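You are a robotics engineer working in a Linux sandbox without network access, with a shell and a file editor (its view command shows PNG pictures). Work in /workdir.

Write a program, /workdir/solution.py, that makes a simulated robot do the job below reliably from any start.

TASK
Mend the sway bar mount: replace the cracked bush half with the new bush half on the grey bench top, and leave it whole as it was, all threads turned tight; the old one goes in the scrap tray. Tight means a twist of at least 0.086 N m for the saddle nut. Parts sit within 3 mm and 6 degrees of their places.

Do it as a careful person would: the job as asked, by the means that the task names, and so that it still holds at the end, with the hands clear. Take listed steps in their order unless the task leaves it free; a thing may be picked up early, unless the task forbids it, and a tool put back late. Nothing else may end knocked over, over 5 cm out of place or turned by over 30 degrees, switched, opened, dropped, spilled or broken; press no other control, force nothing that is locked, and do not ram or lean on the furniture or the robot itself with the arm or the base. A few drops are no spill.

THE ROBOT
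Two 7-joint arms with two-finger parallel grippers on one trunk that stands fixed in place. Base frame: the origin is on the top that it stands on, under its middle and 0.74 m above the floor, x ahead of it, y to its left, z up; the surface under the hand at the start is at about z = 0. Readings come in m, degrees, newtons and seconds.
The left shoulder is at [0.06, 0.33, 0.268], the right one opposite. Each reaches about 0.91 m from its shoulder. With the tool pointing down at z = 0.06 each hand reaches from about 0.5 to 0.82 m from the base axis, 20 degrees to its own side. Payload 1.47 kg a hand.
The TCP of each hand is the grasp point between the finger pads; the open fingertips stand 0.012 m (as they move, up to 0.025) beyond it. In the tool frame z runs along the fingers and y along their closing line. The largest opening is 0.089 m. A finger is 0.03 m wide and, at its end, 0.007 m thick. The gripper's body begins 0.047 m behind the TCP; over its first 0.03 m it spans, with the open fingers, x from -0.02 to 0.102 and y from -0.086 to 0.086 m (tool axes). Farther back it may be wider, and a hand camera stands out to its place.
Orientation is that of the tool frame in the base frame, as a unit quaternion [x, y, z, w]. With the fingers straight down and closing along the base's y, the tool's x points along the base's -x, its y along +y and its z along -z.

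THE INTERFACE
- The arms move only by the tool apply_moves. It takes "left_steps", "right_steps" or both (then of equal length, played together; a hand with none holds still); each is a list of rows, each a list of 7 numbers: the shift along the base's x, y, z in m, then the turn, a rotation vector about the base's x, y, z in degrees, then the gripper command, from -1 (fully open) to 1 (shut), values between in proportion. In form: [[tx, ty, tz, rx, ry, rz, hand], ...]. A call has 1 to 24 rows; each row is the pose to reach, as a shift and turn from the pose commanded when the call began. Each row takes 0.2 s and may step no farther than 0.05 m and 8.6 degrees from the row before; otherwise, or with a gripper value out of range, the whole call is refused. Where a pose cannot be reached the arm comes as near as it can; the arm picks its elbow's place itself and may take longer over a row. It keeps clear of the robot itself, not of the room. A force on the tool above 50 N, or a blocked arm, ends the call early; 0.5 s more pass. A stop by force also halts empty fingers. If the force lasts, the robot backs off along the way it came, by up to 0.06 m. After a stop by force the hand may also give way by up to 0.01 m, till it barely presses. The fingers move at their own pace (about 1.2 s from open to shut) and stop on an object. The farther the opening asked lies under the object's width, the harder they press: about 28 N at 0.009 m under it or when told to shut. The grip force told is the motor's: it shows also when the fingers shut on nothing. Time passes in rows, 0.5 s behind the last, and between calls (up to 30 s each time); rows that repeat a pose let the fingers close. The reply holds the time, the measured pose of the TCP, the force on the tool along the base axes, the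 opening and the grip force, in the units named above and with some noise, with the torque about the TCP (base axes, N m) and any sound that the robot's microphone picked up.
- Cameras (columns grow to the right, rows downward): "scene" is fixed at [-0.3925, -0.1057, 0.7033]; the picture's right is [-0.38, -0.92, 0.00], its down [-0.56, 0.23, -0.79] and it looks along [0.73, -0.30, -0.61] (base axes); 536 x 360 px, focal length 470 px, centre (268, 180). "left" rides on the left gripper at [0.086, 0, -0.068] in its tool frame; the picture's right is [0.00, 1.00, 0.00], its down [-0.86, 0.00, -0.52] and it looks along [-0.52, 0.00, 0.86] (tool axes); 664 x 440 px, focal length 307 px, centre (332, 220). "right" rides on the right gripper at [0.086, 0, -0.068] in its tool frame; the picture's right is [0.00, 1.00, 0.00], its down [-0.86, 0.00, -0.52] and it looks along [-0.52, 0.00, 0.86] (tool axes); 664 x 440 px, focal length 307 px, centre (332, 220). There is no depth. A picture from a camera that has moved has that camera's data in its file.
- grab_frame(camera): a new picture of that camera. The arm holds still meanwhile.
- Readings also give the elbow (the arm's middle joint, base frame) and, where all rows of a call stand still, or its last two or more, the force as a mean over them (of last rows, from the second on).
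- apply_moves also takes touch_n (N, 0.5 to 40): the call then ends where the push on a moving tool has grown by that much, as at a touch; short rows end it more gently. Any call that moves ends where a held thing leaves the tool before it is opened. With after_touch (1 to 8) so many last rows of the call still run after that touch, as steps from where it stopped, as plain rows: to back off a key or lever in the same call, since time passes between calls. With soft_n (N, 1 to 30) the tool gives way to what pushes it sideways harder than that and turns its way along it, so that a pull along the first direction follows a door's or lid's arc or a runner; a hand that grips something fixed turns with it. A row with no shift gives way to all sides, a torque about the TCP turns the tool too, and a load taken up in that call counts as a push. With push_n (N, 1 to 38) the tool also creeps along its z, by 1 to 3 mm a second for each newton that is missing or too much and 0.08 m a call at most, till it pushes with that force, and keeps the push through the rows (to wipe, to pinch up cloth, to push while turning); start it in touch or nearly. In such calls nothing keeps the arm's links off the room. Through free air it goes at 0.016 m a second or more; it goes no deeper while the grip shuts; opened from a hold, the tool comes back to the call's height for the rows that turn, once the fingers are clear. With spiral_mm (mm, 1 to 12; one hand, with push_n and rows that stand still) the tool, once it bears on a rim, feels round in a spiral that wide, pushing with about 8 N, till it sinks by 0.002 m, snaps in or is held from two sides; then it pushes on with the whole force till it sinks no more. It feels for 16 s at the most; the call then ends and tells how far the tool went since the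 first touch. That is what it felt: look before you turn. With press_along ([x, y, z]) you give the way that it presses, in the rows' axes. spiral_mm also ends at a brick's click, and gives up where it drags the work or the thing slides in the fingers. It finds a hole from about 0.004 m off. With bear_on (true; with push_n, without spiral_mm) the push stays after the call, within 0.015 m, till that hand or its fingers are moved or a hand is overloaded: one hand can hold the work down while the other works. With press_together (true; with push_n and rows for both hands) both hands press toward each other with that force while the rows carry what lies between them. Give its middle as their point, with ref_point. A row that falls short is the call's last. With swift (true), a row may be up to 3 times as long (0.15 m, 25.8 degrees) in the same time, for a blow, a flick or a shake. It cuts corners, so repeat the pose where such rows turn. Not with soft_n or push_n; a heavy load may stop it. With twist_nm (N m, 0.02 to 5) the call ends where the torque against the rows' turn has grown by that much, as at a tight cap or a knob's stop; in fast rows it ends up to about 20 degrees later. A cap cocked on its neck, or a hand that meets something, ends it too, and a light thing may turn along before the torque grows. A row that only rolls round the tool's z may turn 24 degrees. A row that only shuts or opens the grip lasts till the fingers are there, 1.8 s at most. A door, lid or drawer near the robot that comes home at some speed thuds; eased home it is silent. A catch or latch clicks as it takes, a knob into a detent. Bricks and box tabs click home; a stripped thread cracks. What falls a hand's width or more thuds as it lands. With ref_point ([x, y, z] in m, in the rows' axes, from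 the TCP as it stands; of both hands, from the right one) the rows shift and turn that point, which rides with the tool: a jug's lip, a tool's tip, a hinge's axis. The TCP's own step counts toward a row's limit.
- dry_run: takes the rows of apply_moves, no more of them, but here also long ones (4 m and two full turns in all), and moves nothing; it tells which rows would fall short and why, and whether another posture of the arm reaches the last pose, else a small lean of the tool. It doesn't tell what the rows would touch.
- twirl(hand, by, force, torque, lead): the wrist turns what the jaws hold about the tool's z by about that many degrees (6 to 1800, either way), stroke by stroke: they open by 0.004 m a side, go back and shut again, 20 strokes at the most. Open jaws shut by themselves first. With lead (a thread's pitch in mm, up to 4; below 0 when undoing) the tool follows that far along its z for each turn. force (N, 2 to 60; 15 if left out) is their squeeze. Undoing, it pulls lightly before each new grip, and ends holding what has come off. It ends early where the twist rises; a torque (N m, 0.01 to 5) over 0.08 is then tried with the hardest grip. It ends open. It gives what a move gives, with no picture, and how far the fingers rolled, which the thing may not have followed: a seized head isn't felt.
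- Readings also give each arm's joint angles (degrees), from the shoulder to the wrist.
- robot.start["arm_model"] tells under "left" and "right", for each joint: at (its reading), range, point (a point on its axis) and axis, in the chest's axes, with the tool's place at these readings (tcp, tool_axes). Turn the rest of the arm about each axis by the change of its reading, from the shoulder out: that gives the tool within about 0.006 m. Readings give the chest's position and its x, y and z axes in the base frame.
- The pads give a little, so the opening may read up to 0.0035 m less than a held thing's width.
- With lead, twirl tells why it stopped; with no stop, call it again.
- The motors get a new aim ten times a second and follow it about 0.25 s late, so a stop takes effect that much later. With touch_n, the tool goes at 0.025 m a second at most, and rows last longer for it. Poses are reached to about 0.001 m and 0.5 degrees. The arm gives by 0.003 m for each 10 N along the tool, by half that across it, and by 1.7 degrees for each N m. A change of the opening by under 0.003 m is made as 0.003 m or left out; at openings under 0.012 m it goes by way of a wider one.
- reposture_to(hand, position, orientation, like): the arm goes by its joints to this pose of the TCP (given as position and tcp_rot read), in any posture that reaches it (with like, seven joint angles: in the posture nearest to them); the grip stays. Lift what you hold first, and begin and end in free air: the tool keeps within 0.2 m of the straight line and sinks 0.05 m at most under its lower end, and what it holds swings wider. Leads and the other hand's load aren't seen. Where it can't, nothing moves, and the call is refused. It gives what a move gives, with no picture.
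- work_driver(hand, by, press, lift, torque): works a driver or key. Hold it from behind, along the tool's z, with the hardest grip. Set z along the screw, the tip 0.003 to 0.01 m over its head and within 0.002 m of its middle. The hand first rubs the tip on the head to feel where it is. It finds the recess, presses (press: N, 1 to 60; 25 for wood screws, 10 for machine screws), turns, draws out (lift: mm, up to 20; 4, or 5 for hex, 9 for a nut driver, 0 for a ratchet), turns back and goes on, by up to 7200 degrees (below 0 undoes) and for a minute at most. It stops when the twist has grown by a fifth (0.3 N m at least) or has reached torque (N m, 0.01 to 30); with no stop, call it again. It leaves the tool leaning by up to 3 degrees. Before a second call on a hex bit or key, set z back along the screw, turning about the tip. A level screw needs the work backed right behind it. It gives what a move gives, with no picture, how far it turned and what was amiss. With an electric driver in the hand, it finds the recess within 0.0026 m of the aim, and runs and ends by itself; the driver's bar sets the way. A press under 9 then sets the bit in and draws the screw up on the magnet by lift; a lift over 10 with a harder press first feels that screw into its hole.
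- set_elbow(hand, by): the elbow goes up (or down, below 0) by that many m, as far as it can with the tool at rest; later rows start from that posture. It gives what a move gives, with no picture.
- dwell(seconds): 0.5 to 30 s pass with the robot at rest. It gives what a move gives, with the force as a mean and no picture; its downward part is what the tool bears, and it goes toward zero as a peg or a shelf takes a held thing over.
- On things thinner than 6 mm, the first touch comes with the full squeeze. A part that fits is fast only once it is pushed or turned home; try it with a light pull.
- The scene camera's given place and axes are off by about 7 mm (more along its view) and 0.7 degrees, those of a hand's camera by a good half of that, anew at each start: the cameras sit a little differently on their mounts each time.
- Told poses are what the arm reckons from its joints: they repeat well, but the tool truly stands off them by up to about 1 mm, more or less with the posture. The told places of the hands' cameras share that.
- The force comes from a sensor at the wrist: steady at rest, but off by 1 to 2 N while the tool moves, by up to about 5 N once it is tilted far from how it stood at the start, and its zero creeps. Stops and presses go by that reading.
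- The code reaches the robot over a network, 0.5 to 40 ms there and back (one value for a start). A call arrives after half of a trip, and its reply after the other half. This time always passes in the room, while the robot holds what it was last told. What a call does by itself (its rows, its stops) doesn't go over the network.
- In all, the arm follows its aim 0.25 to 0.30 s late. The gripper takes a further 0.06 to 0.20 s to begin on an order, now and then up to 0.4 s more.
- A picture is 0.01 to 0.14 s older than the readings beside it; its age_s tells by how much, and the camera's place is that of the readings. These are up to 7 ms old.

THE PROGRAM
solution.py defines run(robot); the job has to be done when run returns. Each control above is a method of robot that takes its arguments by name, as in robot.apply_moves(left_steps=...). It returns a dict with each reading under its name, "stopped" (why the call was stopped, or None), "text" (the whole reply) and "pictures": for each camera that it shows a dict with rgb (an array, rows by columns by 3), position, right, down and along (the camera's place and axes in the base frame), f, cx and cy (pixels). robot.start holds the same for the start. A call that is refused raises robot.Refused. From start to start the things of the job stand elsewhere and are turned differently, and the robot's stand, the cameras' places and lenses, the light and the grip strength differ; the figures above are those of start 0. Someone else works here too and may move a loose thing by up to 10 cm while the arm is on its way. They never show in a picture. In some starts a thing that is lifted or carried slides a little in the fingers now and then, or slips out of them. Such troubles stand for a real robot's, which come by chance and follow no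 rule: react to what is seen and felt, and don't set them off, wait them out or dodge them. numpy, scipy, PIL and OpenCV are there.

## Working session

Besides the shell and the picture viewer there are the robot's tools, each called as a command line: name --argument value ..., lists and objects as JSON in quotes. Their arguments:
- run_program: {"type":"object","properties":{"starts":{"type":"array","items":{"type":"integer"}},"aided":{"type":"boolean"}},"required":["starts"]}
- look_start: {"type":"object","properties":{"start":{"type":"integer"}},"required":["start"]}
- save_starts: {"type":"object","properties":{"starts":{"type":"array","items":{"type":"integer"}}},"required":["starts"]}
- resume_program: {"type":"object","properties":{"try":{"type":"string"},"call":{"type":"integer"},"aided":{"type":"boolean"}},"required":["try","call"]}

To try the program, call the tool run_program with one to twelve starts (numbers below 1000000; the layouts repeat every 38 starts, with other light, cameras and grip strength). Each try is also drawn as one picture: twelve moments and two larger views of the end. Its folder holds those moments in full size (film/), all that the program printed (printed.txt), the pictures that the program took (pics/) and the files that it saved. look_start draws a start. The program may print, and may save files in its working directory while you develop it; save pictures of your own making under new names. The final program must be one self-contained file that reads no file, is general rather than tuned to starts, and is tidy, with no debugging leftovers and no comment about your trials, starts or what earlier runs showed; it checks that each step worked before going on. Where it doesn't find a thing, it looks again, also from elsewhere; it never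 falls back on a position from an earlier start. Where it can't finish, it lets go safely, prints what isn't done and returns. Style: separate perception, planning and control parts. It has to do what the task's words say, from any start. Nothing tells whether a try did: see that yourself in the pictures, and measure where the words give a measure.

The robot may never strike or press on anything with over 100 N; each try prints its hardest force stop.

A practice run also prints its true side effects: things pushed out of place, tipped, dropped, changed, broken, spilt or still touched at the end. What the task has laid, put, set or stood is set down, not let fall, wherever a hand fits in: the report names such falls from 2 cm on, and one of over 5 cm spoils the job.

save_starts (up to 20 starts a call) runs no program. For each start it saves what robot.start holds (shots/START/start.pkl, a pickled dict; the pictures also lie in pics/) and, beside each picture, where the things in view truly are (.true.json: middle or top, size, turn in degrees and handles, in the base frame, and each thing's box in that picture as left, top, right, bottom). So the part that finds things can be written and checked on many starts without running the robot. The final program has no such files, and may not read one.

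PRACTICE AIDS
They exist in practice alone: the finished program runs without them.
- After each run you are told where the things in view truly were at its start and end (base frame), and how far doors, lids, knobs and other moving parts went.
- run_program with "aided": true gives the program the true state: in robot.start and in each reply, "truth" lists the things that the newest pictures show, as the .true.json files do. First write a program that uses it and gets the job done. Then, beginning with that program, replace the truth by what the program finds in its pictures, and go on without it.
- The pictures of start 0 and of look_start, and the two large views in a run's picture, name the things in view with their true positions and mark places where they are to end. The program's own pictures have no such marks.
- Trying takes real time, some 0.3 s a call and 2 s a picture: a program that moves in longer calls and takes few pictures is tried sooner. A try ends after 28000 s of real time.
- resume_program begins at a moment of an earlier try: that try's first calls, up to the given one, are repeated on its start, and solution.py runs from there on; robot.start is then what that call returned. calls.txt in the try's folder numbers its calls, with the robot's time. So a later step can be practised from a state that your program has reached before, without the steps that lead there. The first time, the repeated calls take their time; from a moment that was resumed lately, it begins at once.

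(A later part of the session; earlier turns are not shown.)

```bash
cd /workdir && ls && wc -l src/*.py && cat build.sh
```

```text
T.py
build.sh
crop.py
dev.py
devdrop.py
devmodels.py
devnote.py
devvis.py
dims.py
dims_fit.py
dropset.py
droptest.py
ed.py
err3.npy
exp1.py
exp_lib.py
exp_survey.py
expbar.py
fitdims.py
geo.py
heldset.py
kin.py
kt.py
lay.py
lg.sh
lg2.sh
lib0.py
mont.py
parksim.py
pics
probe_head.py
resume.py
runs
shots
solution.py
src
start0
summ.py
t1.py
t2.py
t3.py
t4.py
t5.py
t6.py
t7.py
t8.py
truthio.py
    79 src/a_base.py
   190 src/b_solids.py
   168 src/c_parts.py
   143 src/d_vision.py
   247 src/e_fit.py
   144 src/ee_scene.py
   140 src/f_plan.py
   221 src/ff_moves.py
   132 src/g_arm.py
   274 src/h_hand.py
   318 src/i_job.py
  2056 total
#!/bin/bash
# build.sh [extra files]: concatenates src/ into solution.py
cd /workdir; python3 - "$@" <<'P'
import glob,sys
parts=[open(f).read().strip('\n') for f in sorted(glob.glob('src/[a-z]*_*.py'))+sys.argv[1:]]
s='\n\n\n'.join(parts)+'\n'; compile(s,'solution.py','exec'); open('solution.py','w').write(s); print(len(s.splitlines()),'lines')
P
```

```bash
cd /workdir && cat src/i_job.py
```

```text
# ---------------------------------------------------------------------------- control: the job

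TIGHTEN_TO = 0.17  # N m, well over the least twist asked for
THREAD_LENGTH = 0.008
STACK = ['new half', 'bar', 'upper half', 'clamp']
PECKS = 0.0009 * np.array([(0, 0), (0, 0), (0, 1), (0, -1), (1, 0), (-1, 0)])  # shifts to try when a part does not go in
SURVEY = [  # rounds of views: azimuth and distance from the arm's column, and the hand's lean
    [(62, 0.33, 25), (25, 0.33, 25), (-20, 0.33, 25)],
    [(0, 0.25, 0), (45, 0.25, 0), (85, 0.26, 15), (-50, 0.3, 20)],
    [(-30, 0.42, 35), (15, 0.42, 35), (55, 0.45, 20)],
]
CLOSE_VIEWS = [(0.22, 0, 15), (0.14, -65, 0), (0.14, 0, 0), (0.14, 65, 0), (0.18, 30, -12)]  # height, strain, lean


def travel_of(turn):
    """How far a nut goes along its stud in a turn of so many degrees."""
    return PITCH * turn / 360


class Job:
    def __init__(self, robot):
        self.arm, self.idle = Arm(robot, 'right'), Arm(robot, 'left')
        self.scene = Scene([np.zeros(3), self.arm.column, self.idle.column])
        self.hand = Hand(self.arm, self.scene)
        self.planner = self.hand.planner
        self.fittings = dict.fromkeys(STACK, 0)
        self.strokes = dict.fromkeys(NUTS, LONG_STROKE)

    def steps(self):
        """What is to be done, in its order."""
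        steps = [('find the things', self.survey), ('make room', self.make_room), ('measure the mount', self.measure)]
        steps += [(f'take the {name} off', partial(self.take_off, name)) for name in NUTS + ['clamp', 'upper half', 'bar']]
        steps += [('lay the cracked half in the tray', self.scrap)]
        steps += [(f'fit the {name}', partial(self.fit, name)) for name in STACK]
        steps += [(f'tighten the {name}', partial(self.screw_on, name)) for name in NUTS]
        return steps + [('check the mount', self.inspect)]

    def attempt(self, step):
        for _ in range(10):
            try:
                return step()
            except (Mishap, self.arm.robot.Refused) as mishap:
                note('MISHAP', mishap)
                last = mishap
            with suppress(Mishap, self.arm.robot.Refused):
                self.hand.recover()
        raise Trouble(last)

    def draw_in_idle_arm(self):
        idle, start = self.idle, self.idle.aim
        drawn = idle.column + 0.25 * heading(bearing(start[:3, 3] - idle.column))
        idle.follow([pose_of(at_height(point, 0.42), start[:3, :3]) for point in (start[:3, 3], drawn)], 0.045)

    def turn_away_idle_arm(self, point):
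        """Swings the idle hand round its column and stretches it, so that its shoulder and elbow are off a point."""
        idle, azimuth = self.idle, bearing(point - self.idle.column) + 215
        swing = [idle.aim] + sweep(idle.aim, idle.column, azimuth - bearing(idle.aim[:3, 3] - idle.column), 8.0)
        idle.follow(swing + [pose_of(idle.column + 0.4 * heading(azimuth) + 0.52 * UP, swing[-1][:3, :3])], 0.03)
        note('idle', idle.reading('joint angles'), idle.reading('elbow'))

    def make_room(self):
        mount = self.scene.middle('stand')
        if np.linalg.norm((mount - self.idle.column)[:2]) < 0.45:
            self.turn_away_idle_arm(mount)

    def survey(self):
        self.draw_in_idle_arm()
        self.hand.travel([raised(self.arm.aim, max(0.38 - self.arm.aim[2, 3], 0))])
        pictures = []
        for views in SURVEY:
            self.scene.poses = {}
            for azimuth, radius, lean in views:
                if self.hand.go_to(self.hand.view_over(self.arm.column + radius * heading(azimuth), 0.38, 0, lean)):
                    pictures.append(self.hand.look())
            missing = self.scene.survey(pictures, self.arm.column + 0.28 * heading(30), 0.55)
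            if not missing:
                return
        if missing != ['leaflet']:
            raise Trouble(f'the {missing[-1]} is nowhere to be seen')

    def measure(self):
        mount = self.scene.middle('stand')
        self.hand.take_posture(self.arm.postures_for([mount])[0])
        pictures = []
        for z, strain, lean in CLOSE_VIEWS:
            if self.hand.go_to(self.hand.view_over(mount, z, strain, lean)):
                pictures.append(self.hand.look())
        if not self.scene.calibrate(pictures):
            raise Mishap('the mount does not show well enough')
        note('mount at', self.scene.poses['stand'][:3, 3], bearing(self.scene.poses['stand'][:, 0]), 1000 * difference(np.eye(4), self.scene.camera_error))

    def take_off(self, name):
        hand = self.hand
        if self.scene.is_on_stud(name) and not hand.hold:
            self.unscrew(name)
        hand.take(name, self.planner.on_bench)
        if name == 'bar' and self.scene.sits_true(name):
            self.scene.seats[name] = self.scene.seats[name] @ pose_of((0, 0, 0), turned('y', self.scene.off_seat(name)[1][1]))
        hand.set_aside()

    def scrap(self):
        hand = self.hand
        goal = hand.bring('cracked half', self.planner.in_tray)
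        before, picture = self.scene.poses['tray'], hand.see_hold()
        if not self.scene.check('tray', [picture]) or misfit(KINDS['tray'], self.scene.poses['tray'], before)[0] > 0.012:
            hand.set_aside()
            hand.locate('tray')
            raise Mishap('the tray has moved')
        if hand.lower(goal) > 0.006:
            raise Mishap('the cracked half does not reach the floor of the tray')
        hand.let_go(goal)
        hand.locate('cracked half')
        if not self.scene.is_over_tray(self.scene.middle('cracked half')):
            raise Mishap('the cracked half is not in the tray')

    def fit(self, name):
        """Seats a part and sees how it sits. One that is only a little off is seated anew a few times."""
        hand, scene = self.hand, self.scene
        under = STACK[:STACK.index(name)][-1:]
        if under and not scene.is_seated(under[0]):
            self.attempt(partial(self.fit, under[0]))
        self.fittings[name] += 1
        if self.put_in(name):
            hand.measure(name)
            if scene.sits_true(name) or scene.is_seated(name) and self.fittings[name] > 2:
                return
            if scene.is_seated(name) or self.fittings[name] % 3:
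                raise Mishap(f'the {name} does not sit right')
            hand.take(name, self.planner.on_bench)
        hand.set_aside()
        if under:
            hand.measure(under[0])
        raise Mishap(f'the {name} does not go home')

    def put_in(self, name):
        """Brings a part to its seat and lets go of it there. If it does not go in, it stays in the hand."""
        hand, scene = self.hand, self.scene
        goal = nearest_twin(KINDS[name], scene.seat(name), hand.bring(name, self.planner.on_seat))
        if name == 'clamp':
            goal[:2, 3] += 0.7 * (scene.poses['upper half'] - scene.seat('upper half'))[:2, 3]
        for x, y in PECKS:
            if self.sink_in(goal) if hand.hold.grip is BY_THE_RIMS else self.lay_in(goal @ pose_of((x, y, 0))):
                hand.let_go(goal)
                return True
            hand.travel([raised(self.arm.aim, 0.004)])
        return False

    def lay_in(self, goal):
        """Lowers the held part till it bears. A squeezed half rides high on the bar, and sinks as it springs open."""
        early = 0.002 if self.hand.hold.squash == 1 else 0.015
        return self.hand.lower(self.hand.aim_at_seat(goal), early) <= early

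    def sink_in(self, goal):
        """Lowers the half into its seat as far as the fingers can go; it sinks the rest when they open.

        Its flanges have to be seen in line with the seat first, or they would jam as it springs open.
        """
        hand = self.hand
        seat, lag = hand.aim_at_seat(goal), np.zeros(3)
        for tolerance in (0.0007, 0.0008, 0.001, 0.0013):
            tool = hand.hold.tool_for(seat)
            if hand.feel_down(pose_of(lag) @ raised(tool, self.planner.crowding(tool, hand.hold)), 0.0) > 0.002:
                return False
            seat, lag = hand.aim_at_seat(goal), 0.7 * at_height((self.arm.aim - self.arm.pose)[:3, 3], 0)
            shift, turn = difference(seat, self.scene.poses[hand.hold.name]).reshape(2, 3) @ seat[:3, :3]
            note('in line', 1000 * shift, np.degrees(turn))
            if abs(shift[1]) + 0.015 * np.linalg.norm(turn[::2]) < tolerance:
                return True
        return False

    def regrip(self, start):
        """The poses and openings that let a nut go, roll the hand back to a pose and grip again."""
        aim = self.arm.aim
        angle = wrap(tool_yaw(start) - tool_yaw(aim))
        over = rolled(start, -angle)
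        poses = [aim] + filled([aim, over], 0.01, 6.0) + rolling(over, angle) + [start] * 2
        return poses, [self.hand.gape] * (len(poses) - 1) + [0]

    def work_nut(self, poses, openings=None, **options):
        outcome, hold = self.arm.play(poses, openings, **options), self.hand.hold
        self.scene.poses[hold.name] = self.arm.aim @ hold.pose
        if outcome not in ('done', 'twist') or not self.hand.fits(hold):
            self.hand.missing, self.hand.hold = hold.name, None
            raise Mishap(f'the fingers lost the flats of the {hold.name}')
        return outcome

    def stroke(self, start, angle):
        """Takes a new grip at a pose and turns the nut by an angle, anticlockwise as seen from above."""
        poses, openings = self.regrip(start)
        turn = rolling(start, angle)
        turn.append(raised(turn[-1], travel_of(angle)))
        self.work_nut(poses + turn, openings + [0] * len(turn))

    def comes_free(self, angle=0):
        """Pulls lightly on the held nut, turning it by an angle. Tells whether it follows."""
        before, pulled = self.arm.force[2], raised(self.arm.aim, 0.003)
        poses = [pulled] + rolling(pulled, angle)
        self.hand.expect(self.arm.play(poses + [raised(poses[-1], travel_of(angle))] * 3))
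        note('pull', before, self.arm.force[2])
        if abs(self.arm.force[2] - before) < 4.0:
            return True
        self.work_nut([raised(self.arm.aim, -0.003)])
        return False

    def grip_on_stud(self, name, way):
        """Grips a nut on its stud so that it can be turned one way: by short strokes where room is scarce."""
        planner = self.planner
        for planner.stroke in (LONG_STROKE, SHORT_STROKE):
            if self.hand.reach_for(name, lambda: planner.wrenching(name, way * planner.stroke)):
                return
        postures = self.arm.postures_for([self.scene.middle(name)])
        self.hand.take_posture(postures[postures.index(self.arm.posture) - 2])
        raise Mishap(f'the {name} is out of reach')

    def unscrew(self, name):
        """Turns a nut up its stud, and off it under a light pull, so that it does not catch again."""
        self.grip_on_stud(name, 1)
        start, stroke = self.arm.aim, self.planner.stroke
        self.strokes[name] = stroke
        left = THREAD_LENGTH - (self.scene.poses[name] - self.scene.seat(name))[2, 3]
        for _ in range(0, 8 * 360, stroke):
            if left > 0.002:
                self.stroke(start, stroke)
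            else:
                self.work_nut(*self.regrip(start))
                if self.comes_free(stroke):
                    return
            start = raised(start, travel_of(stroke) * (left > 0))
            left -= travel_of(stroke)
        raise Mishap(f'the {name} does not come off')

    def start_thread(self, name):
        """Sets a nut on its stud and turns it till it holds. Gives the hand's yaw before that turn."""
        hand, arm = self.hand, self.arm
        stroke = self.planner.stroke = self.strokes[name]
        seat = hand.aim_at_seat(hand.bring(name, self.planner.on_seat))
        rise = hand.lower(seat, THREAD_LENGTH + 0.002)
        if abs(rise - THREAD_LENGTH) < 0.004:
            start = raised(arm.aim, -0.0008)
            turn = sweep(start, seat[:3, 3], -stroke, 8.0, -travel_of(stroke))
            hand.expect(arm.play([start] + turn + turn[-1:]))
            if not self.comes_free():
                self.scene.poses[name] = raised(spun(seat, seat[:3, 3], -stroke), THREAD_LENGTH - travel_of(stroke))
                return tool_yaw(start)
        hand.set_aside()
        raise Mishap(f'the {name} did not take the thread')

    def run_down(self, upright, rise):
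        """Turns the gripped nut down from this far above its seat till it bears. Gives the twist's zero."""
        stroke = self.planner.stroke
        while rise > 0.002:
            self.stroke(raised(upright, rise), -stroke)
            note('stroke', rise * 1000, self.arm.twist, self.arm.force)
            rise -= travel_of(stroke)
        for _ in range(0, 4 * 360, stroke):
            self.work_nut(*self.regrip(raised(upright, rise)))
            rest = self.arm.twist
            outcome = self.work_nut(rolling(self.arm.aim, -stroke, 8.0), twist_nm=0.06)
            note('stroke', outcome, rise * 1000, rest, self.arm.twist, self.arm.force)
            if outcome == 'twist':
                break
            rise = max(rise - travel_of(stroke), 0)
        return rest

    def tighten(self, rest):
        """Turns the gripped nut on in small steps. Tells whether it has come tight."""
        twists = [0, 0]
        while min(twists[-2:]) < TIGHTEN_TO and len(twists) < 24:
            self.work_nut([rolled(self.arm.aim, -1.2)] * 2)
            twists.append(self.arm.twist - rest)
        note('twists', np.array(twists))
        return min(twists[-2:]) >= TIGHTEN_TO

    def screw_on(self, name):
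        hand, scene = self.hand, self.scene
        if scene.is_on_stud(name) and not hand.hold:
            self.grip_on_stud(name, -1)
            yaw = tool_yaw(self.arm.aim)
        else:
            yaw = self.start_thread(name)
        seat, grip = scene.seat(name), hand.hold.grip
        upright = pose_of(seat[:3, 3] + (NUT.shape.middle[2] - grip.depth + tip_reach(grip.width)) * UP, pointing_down(yaw))
        rest = self.run_down(upright, max((scene.poses[name] - seat)[2, 3], 0))
        if wrap(tool_yaw(self.arm.aim) - yaw) < 15 - self.planner.stroke:
            self.work_nut(*self.regrip(rolled(self.arm.aim, 60)))
        tight = self.tighten(rest)
        hand.let_go(pose_of(seat[:3, 3], scene.poses[name][:3, :3]))
        hand.locate(name)
        if not tight or not scene.is_seated(name):
            raise Mishap(f'the {name} is not tight on its seat')

    def inspect(self):
        """Sees that the cracked half still lies in the tray, and that the mount is whole."""
        hand, scene = self.hand, self.scene
        hand.go_to(hand.view_over(scene.middle('tray'), 0.2))
        for name in ('tray', 'cracked half'):
            hand.locate(name)
        if not scene.is_over_tray(scene.middle('cracked half')):
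            self.scrap()
        pictures = hand.two_views(scene.middle('stand'))
        hand.travel([raised(self.arm.aim, 0.1)])
        for name in ['clamp', 'bar'] + NUTS:
            if not (scene.check(name, pictures) and scene.is_seated(name)):
                raise Trouble(f'the {name} is not seen in its place')


def run(robot):
    job = Job(robot)
    steps = job.steps()
    for index, (words, step) in enumerate(steps):
        note('STEP', words, job.arm.reply['clock'], job, index)
        try:
            job.attempt(step)
        except Trouble as trouble:
            job.hand.stand_down()
            print(f'Stopped: {trouble}. Not done: ' + '; '.join(words for words, _ in steps[index:]) + '.')
            return
    print('The mount is mended.')
```

```bash
cd /workdir && cat src/h_hand.py src/g_arm.py
```

```text
# ---------------------------------------------------------------------------- control: handling parts

HARDEST_PULL = 38.0  # N
SEARCH_VIEWS = [  # the hand's height and strain, and how far around to look
    (0.2, 0, 0.13), (0.2, 70, 0.13), (0.2, -70, 0.16), (0.27, 0, 0.22), (0.34, 50, 0.35), (0.34, -50, 0.45)]


class Hand:
    """The working arm's skills: looking, taking, carrying and setting down."""

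    def __init__(self, arm, scene):
        self.arm, self.scene = arm, scene
        self.planner = Planner(arm, scene)
        self.hold = self.first_hold = None
        self.missing = None
        self.gape = FULL_OPENING

    def look(self):
        return self.arm.picture(self.scene.camera_error)

    def expect(self, outcome, *wanted):
        if outcome == 'lost' and self.hold and not self.fits(self.hold):
            self.scene.poses[self.hold.name] = self.arm.pose @ self.hold.pose
            self.missing, self.hold = self.hold.name, None
            raise Mishap(f'the {self.missing} left the fingers')
        if outcome not in (wanted or ['done']):
            raise Mishap(f'a move ended as {outcome}')
        return outcome

    def travel(self, route, step=0.045):
        self.expect(self.arm.follow(thinned([self.arm.aim] + route), step))

    def go_to(self, goal):
        """Brings the empty hand to a pose, or as far above it as the things there ask for."""
        self.arm.asked = FULL_OPENING
        route = self.planner.route_to(goal)
        if route:
            self.travel(route)
        return bool(route)

    def view_over(self, point, z, strain=0.0, lean=0.0):
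        yaw = bearing(point - self.arm.column) + self.arm.mirror * (POSTURES[self.arm.posture].yaw + strain)
        return pose_of(at_height(point, z), pointing_down(yaw) @ turned('y', lean))

    def take_posture(self, posture):
        """Changes the arm's posture high up and to the side, where nothing is in the way."""
        point = at_height(self.arm.column + 0.32 * heading(-30 * self.arm.mirror), 0.38)
        if self.arm.posture != posture and self.go_to(self.view_over(point, 0.38)):
            for stage in (posture, 'plain', posture):
                if self.arm.posture != posture:
                    self.arm.change_posture(stage, point)
                    note('posture', stage, self.arm.posture, self.arm.reading('joint angles'))

    def withdraw(self):
        self.travel(self.planner.free_routes(self.arm.aim)[0][:1], 0.015)

    def locate(self, name):
        """Sees where a thing is: from here if it can, else from above and from farther off."""
        picture = self.look()
        if not self.scene.check(name, [picture]):
            self.search(name, [picture])

    def search(self, name, pictures=()):
        centre = self.scene.middle(name)
        for z, strain, extent in SEARCH_VIEWS:
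            if self.go_to(self.view_over(centre, z, strain)):
                pictures = [*pictures[-2:], self.look()]
                if len(pictures) > 1 and self.scene.search(name, pictures, extent):
                    return
        raise Trouble(f'the {name} is nowhere to be seen')

    def two_views(self, point):
        """Pictures of a place from two sides."""
        self.arm.asked = FULL_OPENING
        first = float(np.clip(self.arm.wound, -65, 65))
        pictures = []
        for strain in (first, first - math.copysign(75, first)):
            if self.go_to(self.view_over(point, 0.12, strain)):
                pictures.append(self.look())
        return pictures

    def measure(self, name):
        """Sees just how a thing sits in the mount."""
        pictures = self.two_views(self.scene.middle(name))
        if len(pictures) < 2 or not self.scene.measure(name, pictures):
            self.locate(name)

    def reach_for(self, name, choose):
        """Grips a part, seen afresh from above, as a planning function chooses. Tells whether there is a way."""
        for _ in range(4):
            self.arm.asked = FULL_OPENING
            plan = choose()
            if not plan:
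                return False
            _, hold, route = plan
            self.travel(route)
            before = self.scene.poses[name]
            self.locate(name)
            shift, turn = misfit(KINDS[name], self.scene.poses[name], before)
            if shift < 0.005 and turn < 6 and np.linalg.norm(difference(self.arm.aim, route[-1])) < 0.01:
                self.close_on(hold.tool_for(nearest_twin(KINDS[name], self.scene.poses[name], before)), hold)
                return True
        raise Mishap(f'the {name} is never where it was')

    def close_on(self, tool, hold):
        upward = unit(UP - tool[:3, 1] * tool[2, 1])
        above = pose_of(tool[:3, 3] + upward * (self.arm.aim[2, 3] - tool[2, 3]), tool[:3, :3])
        self.arm.asked = self.gape = hold.gape
        self.expect(self.arm.play(filled([self.arm.aim, above], 0.02, 8.0) + [above] * 4))
        self.expect(self.arm.follow([tool], 0.004, touch_n=6), 'done', 'touch')
        if self.arm.aim[2, 3] - tool[2, 3] > 0.003:
            raise Mishap(f'the fingers met something on their way to the {hold.name}')
        self.arm.open_to(0)
        note('grip', hold.name, self.arm.opening, self.arm.reading('finger_force'), self.arm.force, self.arm.wound, 1000 * difference(tool, self.arm.pose)[:3])
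        if not self.fits(hold):
            raise Mishap(f'the fingers did not close on the {hold.name} as they should')
        part = tool @ hold.pose
        part[:3, 3] += tool[:3, 1] * (tool[:3, 1] @ (self.arm.pose - tool)[:3, 3])
        self.hold = self.first_hold = hold._replace(
            pose=np.linalg.inv(pose_of(self.arm.pose[:3, 3], tool[:3, :3])) @ part,
            squash=KINDS[hold.name].squash if self.arm.opening < 0.85 * hold.grip.width else 1.0)

    def fits(self, hold):
        """Whether the fingers stand as they should on this part."""
        return hold.grip.width * KINDS[hold.name].squash - 0.004 < self.arm.opening < 1.12 * hold.grip.width

    def held_shape(self):
        shape, grip = KINDS[self.hold.name].shape, self.hold.grip
        if self.hold.squash == 1:
            return shape
        return shape.squashed(grip.axis, min(self.arm.opening / grip.width, self.hold.squash + 0.03))

    def has_slid(self, picture):
        """Whether the part shows deeper or shallower in the fingers than it was gripped."""
        slack = np.array([0.01, 0.001, 0.01, 0.03, 0.2, 0.03])
        seen = refine(self.held_shape(), picture.tool @ self.hold.pose, [picture], [], slack, picture.tool[:3, :3], 4.0)
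        slide = (np.linalg.inv(picture.tool) @ seen.pose - self.first_hold.pose)[2, 3]
        note('slide', 1000 * slide)
        return abs(slide) > 0.0016

    def see_hold(self):
        """Sees how the part lies in the fingers. Gives the picture."""
        if not self.fits(self.hold):
            self.expect('lost')
        hold, picture = self.hold, self.look()
        seen = find_held(self.held_shape(), picture.tool @ hold.pose, picture, self.scene.bodies(hold.name))
        note('held', hold.name, seen, self.arm.opening, 1000 * difference(hold.pose, np.linalg.inv(picture.tool) @ seen.pose))
        if seen.score > SURE - 0.1:
            self.hold = hold._replace(pose=np.linalg.inv(picture.tool) @ seen.pose)
        self.scene.poses[hold.name] = picture.tool @ self.hold.pose
        return picture

    def carry(self, places_for):
        """Carries the held part to above one of its places. Gives the part's pose there, or None if there is no way."""
        plan = self.planner.delivery(self.hold, places_for(self.hold), self.arm.aim, self.arm.wound)
        if not plan:
            return None
        place, route = plan
        self.lift_to(route[0])
        self.travel(route, 0.02)
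        return place @ self.hold.pose

    def lift_to(self, tool):
        """Raises the held part. One that does not come is left where it is."""
        start = self.arm.aim
        if self.expect(self.arm.follow([tool], 0.005, touch_n=HARDEST_PULL), 'done', 'touch', 'blocked') != 'done':
            name = self.hold.name
            self.arm.follow([start], 0.004, touch_n=HARDEST_PULL)
            self.let_go(self.scene.poses[name])
            raise Mishap(f'the {name} is stuck')

    def feel_down(self, tool, beyond, touch=4.0):
        """Lowers the hand onto a pose, and a little beyond, till it touches. Gives how far above the pose it is."""
        above = raised(tool, max(self.arm.aim[2, 3] - tool[2, 3], 0))
        if np.linalg.norm(difference(self.arm.aim, above) * [1, 1, 1, 0.05, 0.05, 0.05]) > 3e-4:
            self.expect(self.arm.play(filled([self.arm.aim, above], 0.01, 4.0) + [above]))
        outcome = self.expect(self.arm.follow([raised(tool, -beyond)], 0.002, touch_n=touch), 'done', 'touch')
        note('down', outcome, 1000 * difference(tool, self.arm.pose)[:3], self.arm.force)
        return self.arm.pose[2, 3] - tool[2, 3]

    def lower(self, goal, early=0.002):
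        """Lowers the held part toward a pose till it bears on something. Gives how far above that pose it is.

        A touch that comes earlier than expected may be a false one, and is tried once more.
        """
        tool = self.hold.tool_for(goal)
        gap = self.feel_down(tool, 0.012)
        if gap > early:
            gap = self.feel_down(tool, 0.012, 6.0)
        if gap < -0.011:
            raise Mishap(f'the {self.hold.name} meets nothing')
        return gap

    def let_go(self, pose):
        """Opens the fingers on a part that rests at about this pose, and gets clear."""
        self.scene.poses[self.hold.name] = pose
        self.hold = None
        self.arm.open_to(self.gape)
        self.withdraw()

    def set_aside(self):
        """Lays the held part on a free spot of the bench."""
        goal = self.carry(self.planner.on_bench)
        if goal is None:
            raise Trouble(f'there is no place to lay the {self.hold.name}')
        name = self.hold.name
        self.see_hold()
        if self.lower(goal) > 0.008:
            raise Mishap('something lies on that spot')
        self.let_go(goal)
        if max(goal[2, :3] @ (rest @ twin)[2] for rest in KINDS[name].rests for twin in KINDS[name].twins) > 0.999:
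            self.locate(name)
        else:
            self.search(name)

    def take(self, name, places_for):
        """Takes a part so that it can go to one of its places, if need be by way of the bench or another posture."""
        for rank in (None, 0, 0, 0, 1, 0, 0, 2, 0, 0):
            if self.hold:
                return
            if rank is not None:
                self.take_posture(self.arm.postures_for([self.scene.middle(name), self.scene.middle('stand')])[rank])
            if self.reach_for(name, lambda: self.planner.transfer(name, places_for)):
                return
            if rank is not None and self.reach_for(name, lambda: self.planner.transfer(name, self.planner.on_bench)):
                self.set_aside()
        raise Trouble(f'the {name} is out of reach')

    def bring(self, name, places_for):
        """Brings a part to above one of its places. Gives its pose there."""
        self.take(name, places_for)
        goal = self.carry(places_for)
        if goal is None:
            self.set_aside()
            raise Mishap(f'the {name} needs another grip')
        return goal

    def aim_at_seat(self, goal):
        """The seated pose of the held part, as a fresh picture of part and mount gives it.

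        A half that has slid in its shallow grip cannot be aimed well enough, and is laid down for a new grip.
        """
        name, picture = self.hold.name, self.see_hold()
        if self.hold.grip is BY_THE_RIMS and self.has_slid(picture):
            self.set_aside()
            raise Mishap(f'the {name} has slid in the fingers')
        offset = self.scene.mount_offset(picture, name)
        note('offset', 1000 * difference(goal, offset @ goal))
        return offset @ goal

    def recover(self):
        """After a mishap: gets clear, keeps what is still held, and looks for what has fallen."""
        if self.hold and self.fits(self.hold):
            start = self.arm.aim
            self.lift_to(self.planner.laden_routes(start, self.arm.wound, start, self.hold)[0][0])
        else:
            self.hold = None
            self.arm.open_to(max(self.gape, self.arm.asked))
            self.withdraw()
            name, self.missing = self.missing, None
            if name:
                self.search(name)

    def stand_down(self):
        """Lays down what is held, on a free spot or else on what is under it, and gets clear."""
        failures = Mishap, Trouble, self.arm.robot.Refused
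        with suppress(*failures):
            if self.hold:
                self.set_aside()
        with suppress(*failures):
            if self.hold:
                self.arm.follow([pose_of(at_height(self.arm.aim[:3, 3], 0.025), self.arm.aim[:3, :3])], 0.003, touch_n=4)
            self.hold = None
            self.recover()
# ---------------------------------------------------------------------------- control: one arm

class Posture(NamedTuple):
    joints: list  # the joints' angles for a hand straight ahead
    yaw: float    # the hand's easiest yaw off its bearing
    roll: float   # the last joint's angle at that yaw


POSTURES = {
    'plain': Posture([0, -25, 0, 100, 0, 80, 0], 0, 0),
    'elbow right': Posture([93, -35, -68, 128, 145, -71, -116], -60, -70),
    'elbow left': Posture([-93, -35, 68, 128, -145, -71, 116], 60, 70),
}


class Arm:
    """Moves one arm through tool poses and keeps its readings."""

    def __init__(self, robot, side):
        self.robot, self.side = robot, side
        self.mirror = 1 if side == 'right' else -1
        self.reply = robot.start
        shoulder = np.add(robot.start['arm_model'][side]['point'][0], robot.start['chest position'])
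        self.column = at_height(shoulder, 0)
        self.posture = 'plain'
        self.aim = self.pose
        self.asked = FULL_OPENING
        self.camera_mounts = []

    def reading(self, name):
        return self.reply[f'{self.side}_{name}']

    @property
    def pose(self):
        return pose_of(self.reading('position'), Rot.from_quat(self.reading('tcp_rot')).as_matrix())

    @property
    def force(self):
        return np.array(self.reply.get(f'{self.side}_mean force', self.reading('force')))

    @property
    def twist(self):
        return self.reading('wrist_torque')[2]

    @property
    def opening(self):
        return self.reading('opening')

    @property
    def wound(self):
        """How far the hand is rolled from its easiest yaw, unwrapped by the last joint."""
        guess = POSTURES[self.posture].roll - self.reading('joint angles')[6]
        return guess + wrap(self.strain(self.aim) - guess)

    def strain_of(self, yaw, azimuth):
        """How far a yaw of the hand is from the easiest one at an azimuth, counted as for the right arm."""
        return wrap(self.mirror * (yaw - azimuth) - POSTURES[self.posture].yaw)

    def strain(self, pose):
        return self.strain_of(tool_yaw(pose), bearing(pose[:3, 3] - self.column))

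    def shoulder_turn(self, azimuth):
        return POSTURES[self.posture].joints[0] + self.mirror * azimuth

    def postures_for(self, points):
        """The postures, the likeliest first, for work at these points. Close in, the elbow has to be aside."""
        offset = min((at_height(point - self.column, 0) for point in points), key=np.linalg.norm)
        aside = ['elbow right', 'elbow left'][::-1 if self.mirror * bearing(offset) > 65 else 1]
        return [aside[0], 'plain', aside[1]] if np.linalg.norm(offset) < 0.3 else ['plain'] + aside

    def rows(self, poses, openings=None):
        rows, last = [], np.zeros(3)
        for pose, opening in zip(poses, openings or [self.asked] * len(poses)):
            turn = turn_between(self.aim, pose)
            last = min(turn, turn - 360 * unit(turn), key=lambda way: np.linalg.norm(way - last))
            grip = np.clip(1 - 2 * opening / FULL_OPENING, -1, 1)
            rows.append([float(value) for value in (*(pose[:3, 3] - self.aim[:3, 3]), *last, grip)])
        return rows

    def can_follow(self, poses):
        try:
            reply = self.robot.dry_run(**{f'{self.side}_steps': self.rows(thinned([self.aim] + list(poses)))})
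        except self.robot.Refused:
            return False
        return 'fall short' not in reply['text']

    def play(self, poses, openings=None, **options):
        """One call, one row for each pose. Tells how it ended."""
        self.reply = self.robot.apply_moves(**{f'{self.side}_steps': self.rows(poses, openings)}, **options)
        self.asked = openings[-1] if openings else self.asked
        stopped = self.reply['stopped']
        if stopped:
            signs = {'left the tool': 'lost', 'as much as was asked': 'touch', 'torque grew': 'twist'}
            outcome = next((word for sign, word in signs.items() if sign in stopped), 'blocked')
        else:
            outcome = 'short' if any('out of reach' in key for key in self.reply) else 'done'
        self.aim = poses[-1] if outcome == 'done' else self.pose
        return outcome

    def follow(self, poses, step=0.03, **options):
        """Goes through these poses in rows of this length at most."""
        rows = filled([self.aim] + list(poses), step, 8.0)
        for first in range(0, len(rows), 20):
            outcome = self.play(rows[first:first + 20], **options)
            if outcome != 'done':
                return outcome
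        return 'done'

    def open_to(self, opening):
        return self.play([self.aim], [opening])

    def change_posture(self, posture, point):
        """Goes to a point in a posture, with the hand at its easiest yaw, if there is a way."""
        azimuth = bearing(point - self.column)
        like = np.add(POSTURES[posture].joints, [self.mirror * azimuth, 0, 0, 0, 0, 0, 0])
        frame = Rot.from_matrix(pointing_down(azimuth + self.mirror * POSTURES[posture].yaw))
        with suppress(self.robot.Refused):
            self.reply = self.robot.reposture_to(hand=self.side, position=point.tolist(),
                                                 orientation=frame.as_quat().tolist(), like=like.tolist())
            self.aim = self.pose
            joints = self.reading('joint angles')
            self.posture = 'plain' if joints[5] > 0 else 'elbow right' if joints[1] * joints[2] > 0 else 'elbow left'

    def picture(self, camera_error=None, shot=None):
        """A picture of the hand's camera, with the tool's pose at that moment."""
        shot = shot or self.robot.grab_frame(camera=self.side)['pictures'][self.side]
        picture = Picture(shot, camera_error)
        self.camera_mounts.append(np.linalg.inv(picture.told) @ self.pose)
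        first = self.camera_mounts[0]
        picture.tool = picture.told @ nudged(first, np.mean([difference(first, m) for m in self.camera_mounts], 0))
        picture.blockers = [(finger_shape(self.opening), picture.tool)]
        return picture
```

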